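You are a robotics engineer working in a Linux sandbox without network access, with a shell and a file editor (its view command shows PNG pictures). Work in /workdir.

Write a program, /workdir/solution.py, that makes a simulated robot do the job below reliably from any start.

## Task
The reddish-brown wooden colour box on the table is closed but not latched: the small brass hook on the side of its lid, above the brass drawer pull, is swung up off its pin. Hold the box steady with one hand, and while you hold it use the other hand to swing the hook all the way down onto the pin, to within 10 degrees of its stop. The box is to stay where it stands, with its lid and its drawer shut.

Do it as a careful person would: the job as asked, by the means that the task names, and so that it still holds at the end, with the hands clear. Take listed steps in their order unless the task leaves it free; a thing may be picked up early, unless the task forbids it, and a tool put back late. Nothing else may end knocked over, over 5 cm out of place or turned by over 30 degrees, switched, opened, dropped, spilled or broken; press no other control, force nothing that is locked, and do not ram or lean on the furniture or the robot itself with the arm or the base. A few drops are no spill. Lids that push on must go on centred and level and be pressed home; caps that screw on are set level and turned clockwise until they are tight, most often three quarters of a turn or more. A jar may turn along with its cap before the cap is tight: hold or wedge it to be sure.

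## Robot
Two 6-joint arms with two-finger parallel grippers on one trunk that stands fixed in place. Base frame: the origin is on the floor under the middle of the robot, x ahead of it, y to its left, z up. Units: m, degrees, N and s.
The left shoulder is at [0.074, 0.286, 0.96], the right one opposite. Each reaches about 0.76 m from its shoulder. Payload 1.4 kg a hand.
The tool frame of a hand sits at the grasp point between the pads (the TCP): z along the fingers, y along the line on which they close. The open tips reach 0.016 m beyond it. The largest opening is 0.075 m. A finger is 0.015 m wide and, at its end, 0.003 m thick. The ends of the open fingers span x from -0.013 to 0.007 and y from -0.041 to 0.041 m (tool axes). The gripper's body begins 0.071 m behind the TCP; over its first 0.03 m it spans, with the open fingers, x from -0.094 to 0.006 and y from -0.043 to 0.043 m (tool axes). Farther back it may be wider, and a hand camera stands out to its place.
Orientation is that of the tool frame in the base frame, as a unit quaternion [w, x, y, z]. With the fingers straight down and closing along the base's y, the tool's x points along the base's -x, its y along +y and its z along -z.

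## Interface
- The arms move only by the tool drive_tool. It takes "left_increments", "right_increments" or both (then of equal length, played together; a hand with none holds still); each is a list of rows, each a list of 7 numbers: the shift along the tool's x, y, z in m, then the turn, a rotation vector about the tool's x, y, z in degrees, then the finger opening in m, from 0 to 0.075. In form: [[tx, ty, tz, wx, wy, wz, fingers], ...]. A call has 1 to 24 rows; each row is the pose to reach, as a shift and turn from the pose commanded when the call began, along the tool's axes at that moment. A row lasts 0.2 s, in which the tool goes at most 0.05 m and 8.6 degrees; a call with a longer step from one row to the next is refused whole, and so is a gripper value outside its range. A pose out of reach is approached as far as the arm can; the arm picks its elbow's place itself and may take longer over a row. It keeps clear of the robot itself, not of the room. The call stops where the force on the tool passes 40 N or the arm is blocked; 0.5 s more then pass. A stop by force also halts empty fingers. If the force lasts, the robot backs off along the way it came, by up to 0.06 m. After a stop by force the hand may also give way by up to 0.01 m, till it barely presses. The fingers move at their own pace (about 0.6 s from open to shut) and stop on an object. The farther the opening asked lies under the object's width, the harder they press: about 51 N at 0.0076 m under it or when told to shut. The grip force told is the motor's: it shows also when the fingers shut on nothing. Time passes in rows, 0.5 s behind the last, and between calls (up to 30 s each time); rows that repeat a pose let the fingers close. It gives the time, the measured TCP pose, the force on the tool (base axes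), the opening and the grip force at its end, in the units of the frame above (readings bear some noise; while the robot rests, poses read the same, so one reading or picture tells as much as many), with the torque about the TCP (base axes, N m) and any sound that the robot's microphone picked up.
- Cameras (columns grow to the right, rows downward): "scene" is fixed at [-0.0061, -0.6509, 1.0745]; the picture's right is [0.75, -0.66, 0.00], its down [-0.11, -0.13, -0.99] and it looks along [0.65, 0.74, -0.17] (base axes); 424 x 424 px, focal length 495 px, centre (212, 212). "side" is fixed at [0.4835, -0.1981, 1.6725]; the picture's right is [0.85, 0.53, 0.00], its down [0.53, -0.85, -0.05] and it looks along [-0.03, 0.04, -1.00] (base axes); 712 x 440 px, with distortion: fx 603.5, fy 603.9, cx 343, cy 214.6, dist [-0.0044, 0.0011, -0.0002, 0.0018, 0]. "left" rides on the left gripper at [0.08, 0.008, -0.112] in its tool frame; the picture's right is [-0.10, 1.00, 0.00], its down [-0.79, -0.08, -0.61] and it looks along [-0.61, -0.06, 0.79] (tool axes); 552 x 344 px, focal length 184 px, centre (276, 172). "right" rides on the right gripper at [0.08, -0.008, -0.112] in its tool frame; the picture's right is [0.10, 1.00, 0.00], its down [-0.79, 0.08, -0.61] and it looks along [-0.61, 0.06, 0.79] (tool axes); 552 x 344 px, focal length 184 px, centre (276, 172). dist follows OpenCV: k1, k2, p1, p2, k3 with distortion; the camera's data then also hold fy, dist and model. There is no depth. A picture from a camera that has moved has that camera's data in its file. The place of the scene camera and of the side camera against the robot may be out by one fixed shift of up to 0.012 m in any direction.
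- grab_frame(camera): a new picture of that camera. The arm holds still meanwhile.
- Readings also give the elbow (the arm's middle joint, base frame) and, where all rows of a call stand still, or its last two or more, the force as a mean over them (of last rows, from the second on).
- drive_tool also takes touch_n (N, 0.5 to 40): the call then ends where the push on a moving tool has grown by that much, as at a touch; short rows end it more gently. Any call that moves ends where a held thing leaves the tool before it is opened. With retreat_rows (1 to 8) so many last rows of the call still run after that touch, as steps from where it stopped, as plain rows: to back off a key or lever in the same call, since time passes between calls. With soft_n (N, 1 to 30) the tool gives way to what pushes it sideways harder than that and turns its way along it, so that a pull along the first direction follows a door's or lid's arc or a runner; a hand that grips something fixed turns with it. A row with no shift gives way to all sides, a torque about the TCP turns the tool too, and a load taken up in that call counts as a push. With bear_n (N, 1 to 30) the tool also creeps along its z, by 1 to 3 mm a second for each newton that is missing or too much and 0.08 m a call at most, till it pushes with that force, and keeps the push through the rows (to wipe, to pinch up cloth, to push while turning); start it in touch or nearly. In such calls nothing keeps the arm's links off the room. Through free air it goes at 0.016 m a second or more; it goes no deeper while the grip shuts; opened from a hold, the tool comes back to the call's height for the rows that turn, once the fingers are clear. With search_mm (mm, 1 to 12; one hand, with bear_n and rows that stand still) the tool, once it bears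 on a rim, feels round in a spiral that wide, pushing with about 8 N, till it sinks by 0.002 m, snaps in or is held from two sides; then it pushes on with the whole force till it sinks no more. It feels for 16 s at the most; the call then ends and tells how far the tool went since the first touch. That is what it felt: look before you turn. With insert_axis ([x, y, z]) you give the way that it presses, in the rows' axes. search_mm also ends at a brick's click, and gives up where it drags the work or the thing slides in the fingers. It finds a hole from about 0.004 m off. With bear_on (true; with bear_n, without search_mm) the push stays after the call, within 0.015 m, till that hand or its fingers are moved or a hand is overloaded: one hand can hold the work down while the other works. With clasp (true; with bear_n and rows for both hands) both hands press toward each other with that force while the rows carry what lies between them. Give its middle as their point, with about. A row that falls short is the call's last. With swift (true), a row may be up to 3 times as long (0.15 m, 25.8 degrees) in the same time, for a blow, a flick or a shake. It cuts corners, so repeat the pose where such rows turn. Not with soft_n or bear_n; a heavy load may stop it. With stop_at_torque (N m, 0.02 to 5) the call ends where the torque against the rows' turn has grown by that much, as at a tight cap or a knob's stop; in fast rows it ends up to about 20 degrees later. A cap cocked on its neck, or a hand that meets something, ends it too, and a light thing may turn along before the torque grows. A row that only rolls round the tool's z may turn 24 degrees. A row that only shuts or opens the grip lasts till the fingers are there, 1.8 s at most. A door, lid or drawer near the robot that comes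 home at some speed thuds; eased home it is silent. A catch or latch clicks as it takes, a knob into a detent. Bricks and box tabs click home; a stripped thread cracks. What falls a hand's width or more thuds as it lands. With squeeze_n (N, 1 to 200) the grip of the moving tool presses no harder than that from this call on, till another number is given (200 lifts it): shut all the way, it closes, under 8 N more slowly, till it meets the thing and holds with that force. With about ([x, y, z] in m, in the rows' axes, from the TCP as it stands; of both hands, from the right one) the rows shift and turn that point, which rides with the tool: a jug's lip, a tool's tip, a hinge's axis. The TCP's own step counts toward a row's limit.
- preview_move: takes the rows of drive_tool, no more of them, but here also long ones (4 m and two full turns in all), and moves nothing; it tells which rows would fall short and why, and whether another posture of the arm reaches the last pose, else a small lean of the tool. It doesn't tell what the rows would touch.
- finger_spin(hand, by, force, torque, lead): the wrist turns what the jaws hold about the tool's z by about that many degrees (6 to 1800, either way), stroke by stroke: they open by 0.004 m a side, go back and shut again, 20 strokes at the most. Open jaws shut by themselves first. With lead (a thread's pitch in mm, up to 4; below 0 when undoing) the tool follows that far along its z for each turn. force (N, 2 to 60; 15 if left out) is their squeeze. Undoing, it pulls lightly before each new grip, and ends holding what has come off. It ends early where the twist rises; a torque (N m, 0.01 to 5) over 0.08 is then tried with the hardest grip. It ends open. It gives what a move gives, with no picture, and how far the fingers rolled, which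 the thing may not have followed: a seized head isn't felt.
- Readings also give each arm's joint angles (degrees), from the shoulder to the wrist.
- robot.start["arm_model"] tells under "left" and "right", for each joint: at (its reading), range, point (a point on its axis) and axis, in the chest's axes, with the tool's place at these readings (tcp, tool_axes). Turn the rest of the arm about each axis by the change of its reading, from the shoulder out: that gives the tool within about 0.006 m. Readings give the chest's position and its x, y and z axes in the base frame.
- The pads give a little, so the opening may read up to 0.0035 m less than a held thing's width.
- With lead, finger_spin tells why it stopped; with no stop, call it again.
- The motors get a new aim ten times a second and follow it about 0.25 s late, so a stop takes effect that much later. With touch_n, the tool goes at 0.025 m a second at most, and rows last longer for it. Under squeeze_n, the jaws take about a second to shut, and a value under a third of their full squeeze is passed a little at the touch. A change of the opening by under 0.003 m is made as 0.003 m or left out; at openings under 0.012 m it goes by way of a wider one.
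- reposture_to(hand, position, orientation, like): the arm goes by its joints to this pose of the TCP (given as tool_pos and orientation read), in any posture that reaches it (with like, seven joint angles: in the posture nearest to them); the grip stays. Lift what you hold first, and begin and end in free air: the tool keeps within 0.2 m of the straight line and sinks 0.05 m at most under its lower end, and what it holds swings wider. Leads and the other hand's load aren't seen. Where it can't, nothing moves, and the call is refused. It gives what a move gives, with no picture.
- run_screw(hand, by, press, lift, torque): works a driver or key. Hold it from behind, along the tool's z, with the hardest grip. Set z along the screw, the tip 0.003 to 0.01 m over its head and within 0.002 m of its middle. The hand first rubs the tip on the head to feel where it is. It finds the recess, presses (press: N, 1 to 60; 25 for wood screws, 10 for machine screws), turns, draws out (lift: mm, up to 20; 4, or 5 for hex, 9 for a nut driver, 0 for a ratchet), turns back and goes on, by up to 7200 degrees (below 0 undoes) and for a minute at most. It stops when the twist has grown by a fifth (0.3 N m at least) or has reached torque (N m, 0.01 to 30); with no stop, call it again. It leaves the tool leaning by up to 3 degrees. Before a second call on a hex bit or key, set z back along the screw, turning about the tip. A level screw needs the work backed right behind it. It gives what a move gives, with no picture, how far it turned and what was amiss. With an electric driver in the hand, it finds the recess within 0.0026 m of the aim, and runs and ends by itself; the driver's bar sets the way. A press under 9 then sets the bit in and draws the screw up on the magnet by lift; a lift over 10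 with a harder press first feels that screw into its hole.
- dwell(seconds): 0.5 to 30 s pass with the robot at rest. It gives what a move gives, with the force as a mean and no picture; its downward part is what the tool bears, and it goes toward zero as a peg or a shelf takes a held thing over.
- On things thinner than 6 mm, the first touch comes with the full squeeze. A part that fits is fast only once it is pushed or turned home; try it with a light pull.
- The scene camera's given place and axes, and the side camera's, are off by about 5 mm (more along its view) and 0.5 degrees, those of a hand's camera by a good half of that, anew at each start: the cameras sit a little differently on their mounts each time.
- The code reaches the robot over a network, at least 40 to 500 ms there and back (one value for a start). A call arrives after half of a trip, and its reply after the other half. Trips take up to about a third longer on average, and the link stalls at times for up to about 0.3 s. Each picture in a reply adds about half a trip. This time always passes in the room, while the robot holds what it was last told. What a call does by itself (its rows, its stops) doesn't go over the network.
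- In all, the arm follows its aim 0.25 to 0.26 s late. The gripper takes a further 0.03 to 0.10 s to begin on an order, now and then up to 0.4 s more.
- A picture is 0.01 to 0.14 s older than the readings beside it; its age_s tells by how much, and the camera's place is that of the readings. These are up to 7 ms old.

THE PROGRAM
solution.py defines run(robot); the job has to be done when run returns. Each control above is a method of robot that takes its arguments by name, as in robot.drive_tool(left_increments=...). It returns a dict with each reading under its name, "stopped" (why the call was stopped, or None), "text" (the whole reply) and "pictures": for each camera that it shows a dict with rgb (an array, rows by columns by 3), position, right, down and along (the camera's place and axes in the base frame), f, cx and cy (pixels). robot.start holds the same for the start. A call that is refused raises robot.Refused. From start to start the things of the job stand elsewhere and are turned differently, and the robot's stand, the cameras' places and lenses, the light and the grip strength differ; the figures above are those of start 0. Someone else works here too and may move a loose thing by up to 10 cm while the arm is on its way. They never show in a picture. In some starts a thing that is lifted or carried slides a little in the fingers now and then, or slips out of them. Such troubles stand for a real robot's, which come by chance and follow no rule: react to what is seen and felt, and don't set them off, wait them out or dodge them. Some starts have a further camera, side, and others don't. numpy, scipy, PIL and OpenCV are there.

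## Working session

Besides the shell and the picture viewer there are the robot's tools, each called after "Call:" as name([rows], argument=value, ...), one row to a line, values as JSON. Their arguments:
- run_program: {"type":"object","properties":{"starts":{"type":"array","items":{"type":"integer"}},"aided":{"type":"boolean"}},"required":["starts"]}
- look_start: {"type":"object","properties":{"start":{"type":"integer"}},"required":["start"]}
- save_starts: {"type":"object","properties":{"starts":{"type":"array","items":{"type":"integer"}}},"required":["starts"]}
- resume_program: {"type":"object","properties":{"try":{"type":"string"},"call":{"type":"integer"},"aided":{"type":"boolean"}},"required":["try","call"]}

Start 0 reads:
time: 0.0
left_tool_pos: [0.2694, 0.0363, 0.9772]
left_orientation: [0.002, 0.003, 1.0, 0.003]
left_force: [-0.3, 0.6, 0.4]
left_torque: [0.02, -0.02, -0.01]
left_gripper_width: 0.0749
left_gripper_force: 0.0
left_joint angles: [46.4, 20.9, 0.0, 80.3, 78.8, 90.4, 46.1]
left_elbow: [0.139, 0.2171, 1.2067]
right_tool_pos: [0.2795, -0.2776, 0.9738]
right_orientation: [0.0, 0.0, 1.0, 0.003]
right_force: [-0.4, 0.2, 1.0]
right_torque: [0.0, 0.0, 0.01]
right_gripper_width: 0.0749
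right_gripper_force: 0.1
right_joint angles: [4.6, -1.7, 0.0, 107.7, 74.0, 89.6, 4.6]
right_elbow: [0.072, -0.299, 1.2238]
chest position: [-0.0, -0.0, 0.9601]
chest axes: [[1.0, 0.0, 0.0], [0.0, 1.0, 0.0], [0.0, 0.0, 1.0]]
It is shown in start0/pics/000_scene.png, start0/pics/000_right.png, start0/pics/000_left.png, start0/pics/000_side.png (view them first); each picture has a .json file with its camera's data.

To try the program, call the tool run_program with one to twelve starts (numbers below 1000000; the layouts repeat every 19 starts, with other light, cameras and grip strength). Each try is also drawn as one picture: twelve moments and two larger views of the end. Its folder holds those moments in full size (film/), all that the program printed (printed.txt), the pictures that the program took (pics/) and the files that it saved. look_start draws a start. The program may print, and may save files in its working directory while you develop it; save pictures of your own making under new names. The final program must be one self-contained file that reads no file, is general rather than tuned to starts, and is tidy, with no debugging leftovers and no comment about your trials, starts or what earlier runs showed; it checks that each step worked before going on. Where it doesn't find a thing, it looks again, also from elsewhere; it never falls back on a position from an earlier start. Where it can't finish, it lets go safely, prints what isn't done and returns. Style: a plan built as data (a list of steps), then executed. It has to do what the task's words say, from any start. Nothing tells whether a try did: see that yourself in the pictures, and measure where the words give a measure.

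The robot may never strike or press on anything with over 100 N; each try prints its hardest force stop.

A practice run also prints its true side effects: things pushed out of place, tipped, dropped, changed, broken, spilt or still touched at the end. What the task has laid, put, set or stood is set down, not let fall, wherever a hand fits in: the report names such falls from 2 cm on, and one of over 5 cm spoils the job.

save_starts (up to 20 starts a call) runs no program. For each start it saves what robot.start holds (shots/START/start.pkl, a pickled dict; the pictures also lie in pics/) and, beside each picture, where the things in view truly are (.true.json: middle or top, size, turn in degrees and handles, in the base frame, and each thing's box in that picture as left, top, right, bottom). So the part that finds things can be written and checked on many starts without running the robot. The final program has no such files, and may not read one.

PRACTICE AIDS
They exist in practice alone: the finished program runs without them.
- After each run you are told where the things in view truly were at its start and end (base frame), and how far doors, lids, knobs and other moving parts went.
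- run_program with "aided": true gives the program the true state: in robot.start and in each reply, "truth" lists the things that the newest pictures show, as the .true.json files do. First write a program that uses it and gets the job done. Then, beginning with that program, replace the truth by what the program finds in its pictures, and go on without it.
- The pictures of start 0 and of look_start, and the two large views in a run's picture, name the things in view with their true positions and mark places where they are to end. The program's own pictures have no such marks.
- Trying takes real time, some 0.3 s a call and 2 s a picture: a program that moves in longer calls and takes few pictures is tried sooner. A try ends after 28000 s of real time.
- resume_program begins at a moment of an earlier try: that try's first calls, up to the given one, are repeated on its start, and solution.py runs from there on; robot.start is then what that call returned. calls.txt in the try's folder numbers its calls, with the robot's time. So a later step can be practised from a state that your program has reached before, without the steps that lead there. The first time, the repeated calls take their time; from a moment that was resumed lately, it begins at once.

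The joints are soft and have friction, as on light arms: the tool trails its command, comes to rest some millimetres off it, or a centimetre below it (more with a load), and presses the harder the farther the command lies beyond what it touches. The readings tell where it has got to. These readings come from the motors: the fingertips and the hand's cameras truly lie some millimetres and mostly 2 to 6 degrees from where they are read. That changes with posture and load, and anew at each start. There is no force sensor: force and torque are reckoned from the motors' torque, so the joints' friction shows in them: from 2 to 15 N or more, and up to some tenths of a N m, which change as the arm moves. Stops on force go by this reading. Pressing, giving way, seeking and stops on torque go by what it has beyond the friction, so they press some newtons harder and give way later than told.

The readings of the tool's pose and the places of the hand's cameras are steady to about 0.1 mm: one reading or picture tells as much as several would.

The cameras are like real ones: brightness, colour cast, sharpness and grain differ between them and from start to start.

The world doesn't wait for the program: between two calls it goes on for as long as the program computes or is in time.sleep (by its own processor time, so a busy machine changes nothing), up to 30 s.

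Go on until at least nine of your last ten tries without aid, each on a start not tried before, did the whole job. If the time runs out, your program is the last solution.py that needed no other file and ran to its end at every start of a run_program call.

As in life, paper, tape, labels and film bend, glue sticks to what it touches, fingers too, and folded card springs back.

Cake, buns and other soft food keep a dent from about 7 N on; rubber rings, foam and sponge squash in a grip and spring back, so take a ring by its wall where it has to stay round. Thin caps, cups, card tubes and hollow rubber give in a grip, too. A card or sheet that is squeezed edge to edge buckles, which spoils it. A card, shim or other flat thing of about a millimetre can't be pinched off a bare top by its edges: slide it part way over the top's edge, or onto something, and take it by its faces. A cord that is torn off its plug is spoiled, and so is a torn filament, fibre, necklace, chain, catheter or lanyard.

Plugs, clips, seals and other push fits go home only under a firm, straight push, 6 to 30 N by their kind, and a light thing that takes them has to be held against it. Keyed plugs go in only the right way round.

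```bash
cd /workdir; ls -laR . | head -50; cat start0/pics/*.json; nproc; python3 -c "import cv2, scipy, numpy; print(cv2.__version__, scipy.__version__, numpy.__version__)"; pip list 2>/dev/null
```

```text
.:
total 16
drwxr-xr-x  4 agent agent 4096 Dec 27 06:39 .
drwxr-xr-x 22 root  root  4096 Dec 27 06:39 ..
drwxr-xr-x  2 agent agent 4096 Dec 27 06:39 pics
drwxr-xr-x  3 agent agent 4096 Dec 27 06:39 start0

./pics:
total 8
drwxr-xr-x 2 agent agent 4096 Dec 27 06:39 .
drwxr-xr-x 4 agent agent 4096 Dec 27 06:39 ..

./start0:
total 12
drwxr-xr-x 3 agent agent 4096 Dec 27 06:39 .
drwxr-xr-x 4 agent agent 4096 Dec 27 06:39 ..
drwxr-xr-x 2 agent agent 4096 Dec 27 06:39 pics

./start0/pics:
total 1312
drwxr-xr-x 2 agent agent   4096 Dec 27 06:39 .
drwxr-xr-x 3 agent agent   4096 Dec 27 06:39 ..
-rw-r--r-- 1 agent agent    199 Jan  1  1970 000_left.json
-rw-r--r-- 1 agent agent 273150 Jan  1  1970 000_left.png
-rw-r--r-- 1 agent agent    198 Jan  1  1970 000_right.json
-rw-r--r-- 1 agent agent 273964 Jan  1  1970 000_right.png
-rw-r--r-- 1 agent agent    199 Jan  1  1970 000_scene.json
-rw-r--r-- 1 agent agent 300584 Jan  1  1970 000_scene.png
-rw-r--r-- 1 agent agent    276 Jan  1  1970 000_side.json
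-rw-r--r-- 1 agent agent 466891 Jan  1  1970 000_side.png
{"position": [0.1891, 0.0445, 1.0889], "right": [0.1029, 0.9947, 0.0057], "down": [0.7841, -0.0847, 0.6147], "along": [0.6119, -0.0588, -0.7887], "f": 183.8, "cx": 276.0, "cy": 172.0, "age_s": 0.034}{"position": [0.1975, -0.2855, 1.0864], "right": [-0.0962, 0.9953, 0.0067], "down": [0.787, 0.0719, 0.6128], "along": [0.6095, 0.0642, -0.7902], "f": 183.8, "cx": 276.0, "cy": 172.0, "age_s": 0.051}{"position": [-0.0061, -0.6509, 1.0745], "right": [0.7496, -0.6619, 0.0], "down": [-0.1107, -0.1254, -0.9859], "along": [0.6526, 0.739, -0.1673], "f": 495.1, "cx": 212.0, "cy": 212.0, "age_s": 0.034}{"position": [0.4835, -0.1981, 1.6725], "right": [0.8503, 0.5263, 0.0], "down": [0.5256, -0.8491, -0.0529], "along": [-0.0278, 0.045, -0.9986], "f": 603.5, "cx": 343.0, "cy": 214.6, "fy": 603.9, "dist": [-0.0044, 0.0011, -0.0002, 0.0018, 0], "model": "radial", "age_s": 0.043}2
4.12.0 1.16.1 2.3.5
```

View /workdir/start0/pics/000_scene.png

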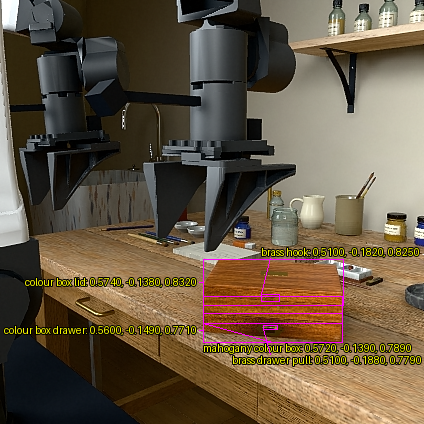

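View /workdir/start0/pics/000_side.png

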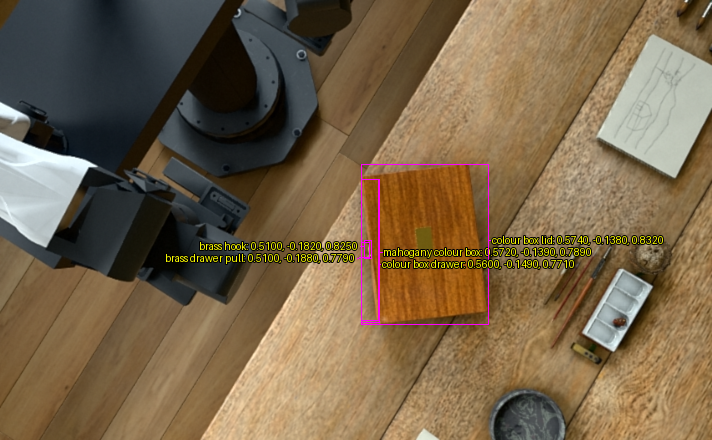

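View /workdir/start0/pics/000_left.png

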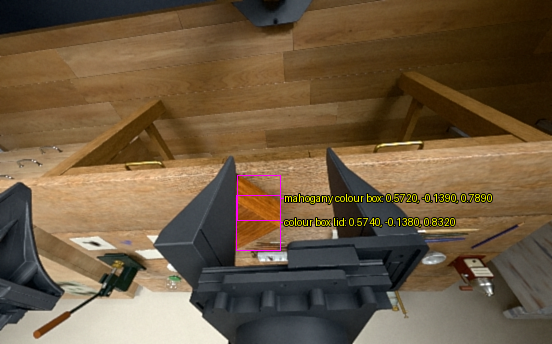

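View /workdir/start0/pics/000_right.png

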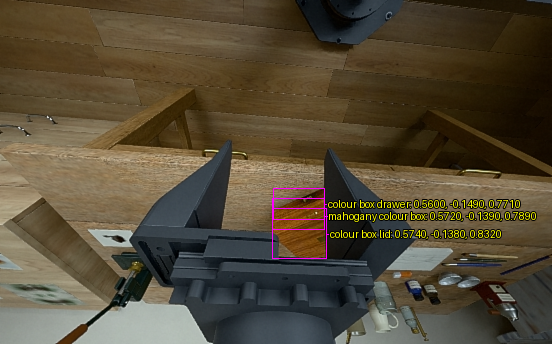

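Call:
save_starts(starts=[0,1,2,3,4,5,6,7,8,9,10,11,12,13,14,15,16,17,18])

```text
shots/0: start.pkl, pics/000_scene.true.json, pics/000_right.true.json, pics/000_left.true.json, pics/000_side.true.json
shots/1: start.pkl, pics/000_scene.true.json, pics/000_right.true.json, pics/000_left.true.json, pics/000_side.true.json
shots/2: start.pkl, pics/000_scene.true.json, pics/000_right.true.json, pics/000_left.true.json, pics/000_side.true.json
shots/3: start.pkl, pics/000_scene.true.json, pics/000_right.true.json, pics/000_left.true.json, pics/000_side.true.json
shots/4: start.pkl, pics/000_scene.true.json, pics/000_right.true.json, pics/000_left.true.json, pics/000_side.true.json
shots/5: start.pkl, pics/000_scene.true.json, pics/000_right.true.json, pics/000_left.true.json, pics/000_side.true.json
shots/6: start.pkl, pics/000_scene.true.json, pics/000_right.true.json, pics/000_left.true.json, pics/000_side.true.json
shots/7: start.pkl, pics/000_scene.true.json, pics/000_right.true.json, pics/000_left.true.json, pics/000_side.true.json
shots/8: start.pkl, pics/000_scene.true.json, pics/000_right.true.json, pics/000_left.true.json, pics/000_side.true.json
shots/9: start.pkl, pics/000_scene.true.json, pics/000_right.true.json, pics/000_left.true.json, pics/000_side.true.json
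shots/10: start.pkl, pics/000_scene.true.json, pics/000_right.true.json, pics/000_left.true.json, pics/000_side.true.json
shots/11: start.pkl, pics/000_scene.true.json, pics/000_right.true.json, pics/000_left.true.json, pics/000_side.true.json
shots/12: start.pkl, pics/000_scene.true.json, pics/000_right.true.json, pics/000_left.true.json, pics/000_side.true.json
shots/13: start.pkl, pics/000_scene.true.json, pics/000_right.true.json, pics/000_left.true.json, pics/000_side.true.json
shots/14: start.pkl, pics/000_scene.true.json, pics/000_right.true.json, pics/000_left.true.json, pics/000_side.true.json
shots/15: start.pkl, pics/000_scene.true.json, pics/000_right.true.json, pics/000_left.true.json, pics/000_side.true.json
shots/16: start.pkl, pics/000_scene.true.json, pics/000_right.true.json, pics/000_left.true.json, pics/000_side.true.json
shots/17: start.pkl, pics/000_scene.true.json, pics/000_right.true.json, pics/000_left.true.json, pics/000_side.true.json
shots/18: start.pkl, pics/000_scene.true.json, pics/000_right.true.json, pics/000_left.true.json, pics/000_side.true.json
```

```bash
cd /workdir; ls -R shots/0; cat shots/0/pics/000_scene.true.json; echo; python3 -c "
import pickle,pprint
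s=pickle.load(open('shots/0/start.pkl','rb'))
for k,v in s.items():
    if k=='pictures':
        for c,p in v.items(): print(c,{a:(b if a!='rgb' else b.shape) for a,b in p.items()})
    else: print(k,':',v)
"
```

```text
shots/0:
pics
start.pkl

shots/0/pics:
000_left.json
000_left.png
000_left.true.json
000_right.json
000_right.png
000_right.true.json
000_scene.json
000_scene.png
000_scene.true.json
000_side.json
000_side.png
000_side.true.json
{"time_s": 0.0, "things": [{"name": "mahogany colour box", "centre": [0.572, -0.139, 0.789], "size": [0.207, 0.154, 0.058], "yaw": -52.0, "tilt": 0, "foot_top_z": [0.76, 0.818], "box": [203, 296, 342, 323]}, {"name": "brass hook", "centre": [0.51, -0.182, 0.825], "handles": [[0.504, -0.178, 0.827]], "moves": "turns", "axis": [0.78, 0.62, 0.0], "pivot": [0.519, -0.193, 0.826], "now": 80.0, "shut_open": [0.0, 80.0], "box": [261, 294, 279, 301]}, {"name": "brass drawer pull", "centre": [0.51, -0.188, 0.779], "moves": "turns", "axis": [0.62, -0.78, 0.0], "pivot": [0.514, -0.185, 0.779], "now": 0.1, "shut_open": [0.0, 85.0], "box": [263, 325, 277, 329]}, {"name": "colour box lid", "centre": [0.574, -0.138, 0.832], "handles": [[0.49, -0.153, 0.83]], "moves": "turns", "axis": [-0.62, 0.78, 0.0], "pivot": [0.634, -0.091, 0.818], "now": -0.0, "shut_open": [0.0, 100.0], "box": [203, 259, 343, 305]}, {"name": "colour box drawer", "centre": [0.56, -0.149, 0.771], "handles": [[0.509, -0.189, 0.779]], "moves": "slides", "axis": [-0.78, -0.62, 0.0], "now": 0.0, "shut_open": [0.0, 0.11], "box": [203, 313, 342, 342]}]}
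stopped : None
text : time: 0.0
left_tool_pos: [0.2694, 0.0363, 0.9772]
left_orientation: [0.002, 0.003, 1.0, 0.003]
left_force: [-0.3, 0.6, 0.4]
left_torque: [0.02, -0.02, -0.01]
left_gripper_width: 0.0749
left_gripper_force: 0.0
left_joint angles: [46.4, 20.9, 0.0, 80.3, 78.8, 90.4, 46.1]
left_elbow: [0.139, 0.2171, 1.2067]
right_tool_pos: [0.2795, -0.2776, 0.9738]
right_orientation: [0.0, 0.0, 1.0, 0.003]
right_force: [-0.4, 0.2, 1.0]
right_torque: [0.0, 0.0, 0.01]
right_gripper_width: 0.0749
right_gripper_force: 0.1
right_joint angles: [4.6, -1.7, 0.0, 107.7, 74.0, 89.6, 4.6]
right_elbow: [0.072, -0.299, 1.2238]
chest position: [-0.0, -0.0, 0.9601]
chest axes: [[1.0, 0.0, 0.0], [0.0, 1.0, 0.0], [0.0, 0.0, 1.0]]
time : 0.0
left_tool_pos : [0.2694, 0.0363, 0.9772]
left_orientation : [0.002, 0.003, 1.0, 0.003]
left_force : [-0.3, 0.6, 0.4]
left_torque : [0.02, -0.02, -0.01]
left_gripper_width : 0.0749
left_gripper_force : 0.0
left_joint angles : [46.4, 20.9, 0.0, 80.3, 78.8, 90.4, 46.1]
left_elbow : [0.139, 0.2171, 1.2067]
right_tool_pos : [0.2795, -0.2776, 0.9738]
right_orientation : [0.0, 0.0, 1.0, 0.003]
right_force : [-0.4, 0.2, 1.0]
right_torque : [0.0, 0.0, 0.01]
right_gripper_width : 0.0749
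right_gripper_force : 0.1
right_joint angles : [4.6, -1.7, 0.0, 107.7, 74.0, 89.6, 4.6]
right_elbow : [0.072, -0.299, 1.2238]
chest position : [-0.0, -0.0, 0.9601]
chest axes : [[1.0, 0.0, 0.0], [0.0, 1.0, 0.0], [0.0, 0.0, 1.0]]
scene {'position': array([-0.0061, -0.6509,  1.0745]), 'right': array([ 0.7496, -0.6619,  0.    ]), 'down': array([-0.1107, -0.1254, -0.9859]), 'along': array([ 0.6526,  0.739 , -0.1673]), 'f': 495.1, 'cx': 212.0, 'cy': 212.0, 'age_s': 0.034, 'rgb': (424, 424, 3)}
right {'position': array([ 0.1975, -0.2855,  1.0864]), 'right': array([-0.0962,  0.9953,  0.0067]), 'down': array([0.787 , 0.0719, 0.6128]), 'along': array([ 0.6095,  0.0642, -0.7902]), 'f': 183.8, 'cx': 276.0, 'cy': 172.0, 'age_s': 0.051, 'rgb': (344, 552, 3)}
left {'position': array([0.1891, 0.0445, 1.0889]), 'right': array([0.1029, 0.9947, 0.0057]), 'down': array([ 0.7841, -0.0847,  0.6147]), 'along': array([ 0.6119, -0.0588, -0.7887]), 'f': 183.8, 'cx': 276.0, 'cy': 172.0, 'age_s': 0.034, 'rgb': (344, 552, 3)}
side {'position': array([ 0.4835, -0.1981,  1.6725]), 'right': array([0.8503, 0.5263, 0.    ]), 'down': array([ 0.5256, -0.8491, -0.0529]), 'along': array([-0.0278,  0.045 , -0.9986]), 'f': 603.5, 'cx': 343.0, 'cy': 214.6, 'fy': 603.9, 'dist': array([-0.0044,  0.0011, -0.0002,  0.0018,  0.    ]), 'model': 'radial', 'age_s': 0.043, 'rgb': (440, 712, 3)}
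arm_model : {'left': {'at': [46.36, 20.89, 0.0, 80.33, 78.85, 90.44, 46.07], 'range': [[-148.0, 173.0], [-88.0, 118.0], [0.0, 0.0], [2.0, 175.0], [-88.0, 88.0], [2.0, 178.0], [-118.0, 118.0]], 'point': [[0.06, 0.3, -0.0409], [0.0738, 0.2855, 0.0], [0.0738, 0.2855, 0.0], [0.1387, 0.2174, 0.2467], [0.3126, 0.035, 0.2579], [0.3399, 0.0065, 0.1838], [0.3128, 0.0353, 0.1486]], 'axis': [[0.0, 0.0, -1.0], [0.7237, 0.6901, 0.0], [0.0, 0.0, 0.0], [0.7237, 0.6901, 0.0], [0.7237, 0.6901, 0.0], [0.6901, -0.7237, -0.001], [-0.0049, -0.0061, 1.0]], 'slides': [False, False, False, False, False, False, False], 'tcp': [0.2694, 0.0363, 0.0174], 'tool_axes': [[-1.0, 0.0051, -0.0048], [0.0051, 1.0, 0.0061], [0.0049, 0.0061, -1.0]]}, 'right': {'at': [4.57, -1.72, 0.0, 107.69, 73.96, 89.59, 4.61], 'range': [[-148.0, 173.0], [-88.0, 118.0], [0.0, 0.0], [2.0, 175.0], [-88.0, 88.0], [2.0, 178.0], [-118.0, 118.0]], 'point': [[0.06, -0.3, -0.0409], [0.0799, -0.2984, 0.0], [0.0799, -0.2984, 0.0], [0.072, -0.299, 0.2639], [0.3233, -0.2789, 0.2542], [0.3628, -0.2758, 0.1802], [0.3234, -0.2787, 0.1449]], 'axis': [[0.0, 0.0, 1.0], [-0.0796, 0.9968, 0.0], [0.0, 0.0, 0.0], [-0.0796, 0.9968, 0.0], [-0.0796, 0.9968, 0.0], [-0.9968, -0.0796, -0.0014], [0.0008, 0.0072, -1.0]], 'slides': [False, False, False, False, False, False, False], 'tcp': [0.2795, -0.2777, 0.0138], 'tool_axes': [[-1.0, 0.0008, -0.0008], [0.0008, 1.0, 0.0072], [0.0008, 0.0072, -1.0]]}}
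```

```bash
cd /workdir; python3 -c "
import pickle,json,glob
for i in range(19):
    s=pickle.load(open(f'shots/{i}/start.pkl','rb'))
    print('=====',i, s['left_tool_pos'], s['right_tool_pos'], s['chest position'] if 'chest position' in s else None)
    for c,p in s['pictures'].items(): print('  ',c,p['rgb'].shape,p['position'],p['along'],p['f'])
    seen={}
    for f in glob.glob(f'shots/{i}/pics/*.true.json'):
        for t in json.load(open(f)):
            seen[t['name']]=t
    for n,t in seen.items(): print('     ',{k:v for k,v in t.items() if k!='box'})
"
```

```text
===== 0 [0.2694, 0.0363, 0.9772] [0.2795, -0.2776, 0.9738] [-0.0, -0.0, 0.9601]
   scene (424, 424, 3) [-0.0061 -0.6509  1.0745] [ 0.6526  0.739  -0.1673] 495.1
   right (344, 552, 3) [ 0.1975 -0.2855  1.0864] [ 0.6095  0.0642 -0.7902] 183.8
   left (344, 552, 3) [0.1891 0.0445 1.0889] [ 0.6119 -0.0588 -0.7887] 183.8
   side (440, 712, 3) [ 0.4835 -0.1981  1.6725] [-0.0278  0.045  -0.9986] 603.5Traceback (most recent call last):
  File "<string>", line 10, in <module>
    seen[t['name']]=t
         ~^^^^^^^^
TypeError: string indices must be integers, not 'str'
```

```bash
cd /workdir; python3 -c "
import pickle,json,glob
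for i in range(19):
    s=pickle.load(open(f'shots/{i}/start.pkl','rb'))
    print('=====',i, s['left_tool_pos'], s['right_tool_pos'], s['chest position'] if 'chest position' in s else None)
    for c,p in s['pictures'].items(): print('  ',c,p['rgb'].shape,p['position'],p['along'],p['f'])
    seen={}
    for f in glob.glob(f'shots/{i}/pics/*.true.json'):
        for t in json.load(open(f))['things']:
            seen[t['name']]=t
    for n,t in seen.items():
        if 'hook' in n or 'mahog' in n or n not in ('brass drawer pull','colour box lid','colour box drawer'): print('     ',{k:v for k,v in t.items() if k not in('box','name','moves','tilt')})
"
```

```text
===== 0 [0.2694, 0.0363, 0.9772] [0.2795, -0.2776, 0.9738] [-0.0, -0.0, 0.9601]
   scene (424, 424, 3) [-0.0061 -0.6509  1.0745] [ 0.6526  0.739  -0.1673] 495.1
   right (344, 552, 3) [ 0.1975 -0.2855  1.0864] [ 0.6095  0.0642 -0.7902] 183.8
   left (344, 552, 3) [0.1891 0.0445 1.0889] [ 0.6119 -0.0588 -0.7887] 183.8
   side (440, 712, 3) [ 0.4835 -0.1981  1.6725] [-0.0278  0.045  -0.9986] 603.5
      {'centre': [0.572, -0.139, 0.789], 'size': [0.207, 0.154, 0.058], 'yaw': -52.0, 'foot_top_z': [0.76, 0.818]}
      {'centre': [0.51, -0.182, 0.825], 'handles': [[0.504, -0.178, 0.827]], 'axis': [0.78, 0.62, 0.0], 'pivot': [0.519, -0.193, 0.826], 'now': 80.0, 'shut_open': [0.0, 80.0]}
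===== 1 [0.2841, 0.4296, 0.9958] [0.3175, -0.2355, 0.9746] [0.0001, -0.0001, 0.9598]
   scene (424, 424, 3) [ 1.1281 -0.5093  1.2263] [-0.7389  0.4913 -0.4612] 562.8
   right (344, 552, 3) [ 0.2367 -0.2428  1.0863] [ 0.6183  0.0686 -0.7829] 183.8
   left (344, 552, 3) [0.205  0.4358 1.1078] [ 0.6087 -0.0455 -0.7921] 183.8
   side (440, 712, 3) [ 0.5999 -0.2737  2.1175] [-0.0273  0.305  -0.952 ] 603.5
      {'centre': [0.713, -0.068, 0.789], 'size': [0.207, 0.154, 0.058], 'yaw': -47.0, 'foot_top_z': [0.76, 0.818]}
===== 2 [0.2897, 0.1652, 1.0324] [0.2591, -0.0822, 1.0095] [-0.0001, -0.0, 0.96]
   scene (424, 424, 3) [ 0.6576 -0.5998  1.2181] [-0.1966  0.8982 -0.3931] 553.4
   right (344, 552, 3) [ 0.1789 -0.0921  1.122 ] [ 0.6065  0.0661 -0.7922] 183.8
   left (344, 552, 3) [0.2086 0.1744 1.1439] [ 0.6112 -0.0682 -0.7885] 183.8
   side (440, 712, 3) [ 0.6042 -0.0341  1.6692] [-0.1146  0.0598 -0.9916] 587.5
      {'centre': [0.613, 0.079, 0.789], 'size': [0.207, 0.154, 0.058], 'yaw': -45.0, 'foot_top_z': [0.76, 0.818]}
      {'centre': [0.557, 0.03, 0.825], 'handles': [[0.549, 0.033, 0.827]], 'axis': [0.71, 0.71, 0.0], 'pivot': [0.567, 0.02, 0.826], 'now': 80.0, 'shut_open': [0.0, 80.0]}
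===== 3 [0.2466, 0.1145, 1.0238] [0.2565, -0.0865, 1.0171] [-0.0001, -0.0001, 0.96]
   scene (424, 424, 3) [ 1.2234 -0.0338  1.1936] [-0.9058  0.1028 -0.411 ] 582.5
   right (344, 552, 3) [ 0.1768 -0.0957  1.1305] [ 0.5996  0.0622 -0.7979] 183.8
   left (344, 552, 3) [0.1664 0.1243 1.1361] [ 0.6079 -0.0688 -0.791 ] 183.8
   side (440, 712, 3) [0.5041 0.2603 1.6759] [-0.0179 -0.283  -0.959 ] 603.5
      {'centre': [0.653, 0.054, 0.789], 'size': [0.207, 0.154, 0.058], 'yaw': 30.0, 'foot_top_z': [0.76, 0.818]}
      {'centre': [0.686, -0.014, 0.825], 'handles': [[0.68, -0.02, 0.827]], 'axis': [-0.49, 0.87, 0.0], 'pivot': [0.698, -0.007, 0.826], 'now': 80.0, 'shut_open': [0.0, 80.0]}
===== 4 [0.2719, 0.0349, 0.9752] [0.3218, -0.2295, 0.9737] [0.0001, -0.0, 0.96]
   scene (424, 424, 3) [ 0.1031 -0.6707  1.1822] [ 0.5435  0.7863 -0.2939] 470.2
   right (344, 552, 3) [ 0.2404 -0.2376  1.0863] [ 0.6086  0.0566 -0.7915] 183.8
   left (344, 552, 3) [0.1905 0.0436 1.0862] [ 0.6157 -0.0615 -0.7855] 183.8
   side (440, 712, 3) [ 0.3945 -0.1928  1.681 ] [ 0.1955  0.0844 -0.9771] 603.5
      {'centre': [0.644, -0.122, 0.789], 'size': [0.207, 0.154, 0.058], 'yaw': -22.0, 'foot_top_z': [0.76, 0.818]}
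      {'centre': [0.611, -0.19, 0.825], 'handles': [[0.603, -0.189, 0.827]], 'axis': [0.38, 0.93, 0.0], 'pivot': [0.624, -0.195, 0.826], 'now': 80.0, 'shut_open': [0.0, 80.0]}
===== 5 [0.2535, 0.0987, 1.0226] [0.2952, -0.1575, 0.9744] [0.0001, -0.0, 0.9598]
   scene (424, 424, 3) [0.7908 0.619  1.2441] [-0.3645 -0.8399 -0.4021] 442.4
   right (344, 552, 3) [ 0.2133 -0.1644  1.0865] [ 0.6138  0.0577 -0.7874] 183.8
   left (344, 552, 3) [0.175  0.1067 1.1356] [ 0.5994 -0.0547 -0.7986] 183.8
   side (440, 712, 3) [ 0.4561 -0.0119  1.7152] [ 0.1624 -0.0284 -0.9863] 603.5
      {'centre': [0.716, -0.059, 0.789], 'size': [0.207, 0.154, 0.058], 'yaw': -95.0, 'foot_top_z': [0.76, 0.818]}
      {'centre': [0.641, -0.047, 0.825], 'handles': [[0.639, -0.039, 0.827]], 'axis': [1.0, -0.09, 0.0], 'pivot': [0.641, -0.061, 0.826], 'now': 80.0, 'shut_open': [0.0, 80.0]}
===== 6 [0.2712, 0.0185, 0.9761] [0.321, -0.3391, 1.0132] [0.0001, 0.0, 0.9601]
   scene (424, 424, 3) [ 0.9978 -1.0415  1.2995] [-0.5074  0.7814 -0.3632] 582.5
   right (344, 552, 3) [ 0.2394 -0.3465  1.1255] [ 0.6112  0.0593 -0.7892] 183.8
   left (344, 552, 3) [0.1914 0.0284 1.0883] [ 0.6083 -0.0722 -0.7904] 183.8
   side (440, 712, 3) [ 0.4707 -0.2227  1.6728] [ 0.0035  0.079  -0.9969] 603.5
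      {'centre': [0.593, -0.165, 0.789], 'size': [0.207, 0.154, 0.058], 'yaw': -59.0, 'foot_top_z': [0.76, 0.818]}
      {'centre': [0.526, -0.2, 0.825], 'handles': [[0.52, -0.195, 0.827]], 'axis': [0.85, 0.52, 0.0], 'pivot': [0.534, -0.212, 0.826], 'now': 80.0, 'shut_open': [0.0, 80.0]}
===== 7 [0.3113, 0.1216, 0.9749] [0.2991, -0.1455, 0.9746] [-0.0, -0.0001, 0.9598]
   scene (424, 424, 3) [ 0.8744 -0.6395  1.1948] [-0.4963  0.7699 -0.4013] 582.5
   right (344, 552, 3) [ 0.2208 -0.1549  1.087 ] [ 0.6105  0.0682 -0.7891] 183.8
   left (344, 552, 3) [0.2305 0.129  1.0865] [ 0.6148 -0.0594 -0.7864] 183.8
   side (440, 712, 3) [ 0.6415 -0.0814  1.6836] [-0.0949  0.0447 -0.9945] 603.5
      {'centre': [0.646, -0.045, 0.789], 'size': [0.207, 0.154, 0.058], 'yaw': 56.0, 'foot_top_z': [0.76, 0.818]}
      {'centre': [0.705, -0.092, 0.825], 'handles': [[0.703, -0.1, 0.827]], 'axis': [-0.82, 0.57, 0.0], 'pivot': [0.713, -0.08, 0.826], 'now': 80.0, 'shut_open': [0.0, 80.0]}
===== 8 [0.2673, 0.0596, 0.9747] [0.2846, -0.1757, 0.9972] [0.0001, 0.0002, 0.96]
   scene (424, 424, 3) [ 0.6321 -0.774   1.1995] [-0.0974  0.9261 -0.3645] 582.5
   right (344, 552, 3) [ 0.2052 -0.184   1.1093] [ 0.6135  0.056  -0.7876] 183.8
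   left (344, 552, 3) [0.1861 0.067  1.0859] [ 0.6156 -0.0613 -0.7858] 183.8
   side (440, 712, 3) [ 0.2824 -0.0341  1.6608] [ 0.3608 -0.0705 -0.93  ] 603.5
      {'centre': [0.675, -0.114, 0.789], 'size': [0.207, 0.154, 0.058], 'yaw': -89.0, 'foot_top_z': [0.76, 0.818]}
      {'centre': [0.599, -0.111, 0.825], 'handles': [[0.597, -0.103, 0.827]], 'axis': [1.0, 0.01, 0.0], 'pivot': [0.6, -0.124, 0.826], 'now': 80.0, 'shut_open': [0.0, 80.0]}
===== 9 [0.2649, 0.061, 0.9747] [0.2925, -0.1606, 0.974] [0.0, 0.0001, 0.96]
   scene (424, 424, 3) [ 9.0000e-04 -5.9600e-01  1.0591e+00] [ 0.692   0.7081 -0.1409] 582.5
   right (344, 552, 3) [ 0.2133 -0.1668  1.0863] [ 0.6112  0.0581 -0.7893] 183.8
   left (344, 552, 3) [0.1855 0.0695 1.0868] [ 0.6089 -0.0667 -0.7905] 183.8
   side (440, 712, 3) [ 0.2151 -0.1104  1.6244] [ 0.3881  0.032  -0.921 ] 601.7
      {'centre': [0.629, -0.081, 0.789], 'size': [0.207, 0.154, 0.058], 'yaw': -100.0, 'foot_top_z': [0.76, 0.818]}
      {'centre': [0.555, -0.063, 0.825], 'handles': [[0.554, -0.055, 0.827]], 'axis': [0.99, -0.17, 0.0], 'pivot': [0.554, -0.077, 0.826], 'now': 80.0, 'shut_open': [0.0, 80.0]}
===== 10 [0.3095, 0.1222, 0.975] [0.3113, -0.1234, 0.975] [-0.0, -0.0001, 0.96]
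   scene (424, 424, 3) [ 1.1042 -0.227   1.1984] [-0.8517  0.3232 -0.4124] 582.5
   right (344, 552, 3) [ 0.2286 -0.1322  1.0866] [ 0.6166  0.0607 -0.785 ] 183.8
   left (344, 552, 3) [0.229  0.1322 1.0867] [ 0.6098 -0.0711 -0.7893] 183.8
   side (440, 712, 3) [ 0.3788 -0.1783  1.5952] [ 0.204   0.3738 -0.9048] 603.5
      {'centre': [0.61, 0.097, 0.789], 'size': [0.207, 0.154, 0.058], 'yaw': -4.0, 'foot_top_z': [0.76, 0.818]}
      {'centre': [0.601, 0.022, 0.825], 'handles': [[0.593, 0.02, 0.827]], 'axis': [0.06, 1.0, 0.0], 'pivot': [0.614, 0.021, 0.826], 'now': 80.0, 'shut_open': [0.0, 80.0]}
===== 11 [0.2709, 0.0389, 0.975] [0.3322, -0.2131, 0.9746] [-0.0, -0.0002, 0.96]
   scene (424, 424, 3) [0.7801 0.4555 1.2142] [-0.4926 -0.7776 -0.3908] 558.4
   right (344, 552, 3) [ 0.2513 -0.22    1.0866] [ 0.6124  0.0659 -0.7877] 183.8
   left (344, 552, 3) [0.1909 0.0472 1.0864] [ 0.615  -0.0637 -0.786 ] 183.8
   side (440, 712, 3) [ 0.409  -0.0636  1.6368] [ 0.0717 -0.0148 -0.9973] 603.5
      {'centre': [0.54, -0.087, 0.789], 'size': [0.207, 0.154, 0.058], 'yaw': 80.0, 'foot_top_z': [0.76, 0.818]}
      {'centre': [0.613, -0.104, 0.825], 'handles': [[0.614, -0.113, 0.827]], 'axis': [-0.98, 0.18, 0.0], 'pivot': [0.615, -0.091, 0.826], 'now': 80.0, 'shut_open': [0.0, 80.0]}
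===== 12 [0.2636, 0.0727, 0.9747] [0.2908, -0.1611, 0.9743] [-0.0001, 0.0001, 0.96]
   scene (424, 424, 3) [ 0.8619 -0.5936  1.232 ] [-0.5162  0.7312 -0.4459] 582.5
   right (344, 552, 3) [ 0.2132 -0.1699  1.0876] [ 0.6021  0.0583 -0.7963] 183.8
   left (344, 552, 3) [0.1825 0.0804 1.0863] [ 0.6127 -0.0617 -0.7879] 183.8
   side (440, 712, 3) [0.7003 0.1594 1.6126] [-0.25   -0.309  -0.9176] 603.5
      {'centre': [0.624, -0.024, 0.789], 'size': [0.207, 0.154, 0.058], 'yaw': 9.0, 'foot_top_z': [0.76, 0.818]}
      {'centre': [0.632, -0.099, 0.825], 'handles': [[0.624, -0.103, 0.827]], 'axis': [-0.16, 0.99, 0.0], 'pivot': [0.645, -0.097, 0.826], 'now': 80.0, 'shut_open': [0.0, 80.0]}
===== 13 [0.2665, 0.0661, 1.0109] [0.3366, -0.2809, 0.9742] [-0.0001, -0.0001, 0.96]
   scene (424, 424, 3) [ 1.0539 -0.5162  1.1604] [-0.7965  0.4932 -0.3497] 582.5
   right (344, 552, 3) [ 0.2569 -0.2872  1.0865] [ 0.6115  0.0567 -0.7892] 183.8
   left (344, 552, 3) [0.1862 0.0744 1.1222] [ 0.6138 -0.0641 -0.7869] 183.8
   side (440, 712, 3) [ 0.5453 -0.3063  1.6477] [-0.1058  0.3205 -0.9413] 603.5
      {'centre': [0.589, -0.067, 0.789], 'size': [0.207, 0.154, 0.058], 'yaw': -35.0, 'foot_top_z': [0.76, 0.818]}
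      {'centre': [0.542, -0.126, 0.825], 'handles': [[0.534, -0.124, 0.827]], 'axis': [0.57, 0.82, 0.0], 'pivot': [0.553, -0.133, 0.826], 'now': 80.0, 'shut_open': [0.0, 80.0]}
===== 14 [0.2851, 0.172, 1.0046] [0.2649, -0.07, 1.0057] [-0.0001, -0.0001, 0.96]
   scene (424, 424, 3) [0.9931 0.4953 1.0999] [-0.7312 -0.6441 -0.2246] 568.4
   right (344, 552, 3) [ 0.1854 -0.078   1.1179] [ 0.6153  0.0594 -0.7861] 183.8
   left (344, 552, 3) [0.205  0.1801 1.1163] [ 0.6106 -0.0673 -0.789 ] 183.8
   side (440, 712, 3) [0.311  0.0603 1.6294] [ 0.2483  0.0107 -0.9686] 603.5
      {'centre': [0.57, 0.065, 0.789], 'size': [0.207, 0.154, 0.058], 'yaw': 169.0, 'foot_top_z': [0.76, 0.818]}
      {'centre': [0.589, 0.138, 0.825], 'handles': [[0.597, 0.139, 0.827]], 'axis': [-0.18, -0.98, 0.0], 'pivot': [0.575, 0.14, 0.826], 'now': 80.0, 'shut_open': [0.0, 80.0]}
===== 15 [0.2684, 0.0452, 0.9753] [0.2928, -0.1589, 1.0168] [0.0001, 0.0001, 0.96]
   scene (424, 424, 3) [ 0.0215 -0.9943  1.2288] [ 0.4393  0.8633 -0.2484] 582.5
   right (344, 552, 3) [ 0.2124 -0.169   1.1294] [ 0.6073  0.0653 -0.7918] 183.8
   left (344, 552, 3) [0.1881 0.0544 1.0874] [ 0.6092 -0.0688 -0.7901] 183.8
   side (440, 712, 3) [ 0.6043 -0.0681  1.6675] [-0.1683 -0.0206 -0.9855] 603.5
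      {'centre': [0.607, -0.07, 0.789], 'size': [0.207, 0.154, 0.058], 'yaw': -67.0, 'foot_top_z': [0.76, 0.818]}
      {'centre': [0.536, -0.095, 0.825], 'handles': [[0.531, -0.089, 0.827]], 'axis': [0.92, 0.39, 0.0], 'pivot': [0.542, -0.108, 0.826], 'now': 80.0, 'shut_open': [0.0, 80.0]}
===== 16 [0.3231, 0.2298, 1.018] [0.3137, -0.1062, 0.975] [-0.0, 0.0, 0.96]
   scene (424, 424, 3) [0.5038 0.7699 1.0822] [ 0.0088 -0.981  -0.194 ] 582.5
   right (344, 552, 3) [ 0.2338 -0.1141  1.0882] [ 0.5988  0.0656 -0.7982] 183.8
   left (344, 552, 3) [0.2425 0.2366 1.1294] [ 0.6137 -0.0489 -0.788 ] 183.8
   side (440, 712, 3) [ 0.3731 -0.1606  1.6113] [ 0.1945  0.3732 -0.9072] 603.5
      {'centre': [0.635, 0.079, 0.789], 'size': [0.207, 0.154, 0.058], 'yaw': -112.0, 'foot_top_z': [0.76, 0.818]}
      {'centre': [0.567, 0.112, 0.825], 'handles': [[0.568, 0.12, 0.827]], 'axis': [0.92, -0.38, 0.0], 'pivot': [0.562, 0.099, 0.826], 'now': 80.0, 'shut_open': [0.0, 80.0]}
===== 17 [0.2723, -0.0244, 0.9763] [0.3287, -0.3614, 0.9745] [-0.0002, 0.0, 0.96]
   scene (424, 424, 3) [ 0.1603 -1.2122  1.1332] [ 0.3315  0.9296 -0.1613] 582.5
   right (344, 552, 3) [ 0.2487 -0.3679  1.087 ] [ 0.607   0.0602 -0.7924] 183.8
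   left (344, 552, 3) [ 0.1918 -0.0157  1.0874] [ 0.6167 -0.0651 -0.7845] 183.8
   side (440, 712, 3) [ 0.4215 -0.1862  1.6852] [ 0.0653 -0.0294 -0.9974] 589.7
      {'centre': [0.587, -0.222, 0.789], 'size': [0.207, 0.154, 0.058], 'yaw': -52.0, 'foot_top_z': [0.76, 0.818]}
      {'centre': [0.525, -0.265, 0.825], 'handles': [[0.518, -0.26, 0.827]], 'axis': [0.79, 0.61, 0.0], 'pivot': [0.534, -0.275, 0.826], 'now': 80.0, 'shut_open': [0.0, 80.0]}
===== 18 [0.2628, 0.0794, 1.0069] [0.2989, -0.147, 0.9746] [0.0, -0.0002, 0.9599]
   scene (424, 424, 3) [ 0.0913 -0.6434  1.1985] [ 0.539   0.7803 -0.3171] 463.7
   right (344, 552, 3) [ 0.2184 -0.1566  1.0867] [ 0.6099  0.0636 -0.7899] 183.8
   left (344, 552, 3) [0.1812 0.0873 1.1179] [ 0.6169 -0.0598 -0.7848] 183.8
   side (440, 712, 3) [ 0.3804 -0.0603  1.6895] [ 0.155  -0.0284 -0.9875] 603.5
      {'centre': [0.63, -0.1, 0.789], 'size': [0.207, 0.154, 0.058], 'yaw': -113.0, 'foot_top_z': [0.76, 0.818]}
      {'centre': [0.562, -0.067, 0.825], 'handles': [[0.563, -0.059, 0.827]], 'axis': [0.92, -0.39, 0.0], 'pivot': [0.557, -0.08, 0.826], 'now': 80.0, 'shut_open': [0.0, 80.0]}
```

```bash
cd /workdir; mkdir -p dbg; cat > montage.py <<'E'
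import pickle,numpy as np,cv2
def load(i): return pickle.load(open(f'shots/{i}/start.pkl','rb'))
for cam,(w,h),n in (('scene',(424,424),4),('side',(534,330),3)):
    ims=[]
    for i in range(19):
        im=cv2.resize(load(i)['pictures'][cam]['rgb'],(w,h)).copy()
        cv2.putText(im,str(i),(5,25),0,0.9,(255,255,0),2); ims.append(im)
    per=12
    for k in range(0,19,per):
        g=ims[k:k+per]
        while len(g)%n: g.append(np.zeros_like(ims[0]))
        M=np.vstack([np.hstack(g[j:j+n]) for j in range(0,len(g),n)])
        cv2.imwrite(f'dbg/m_{cam}_{k}.png',M[:,:,::-1])
E
python3 montage.py; ls dbg
```

```text
m_scene_0.png
m_scene_12.png
m_side_0.png
m_side_12.png
```

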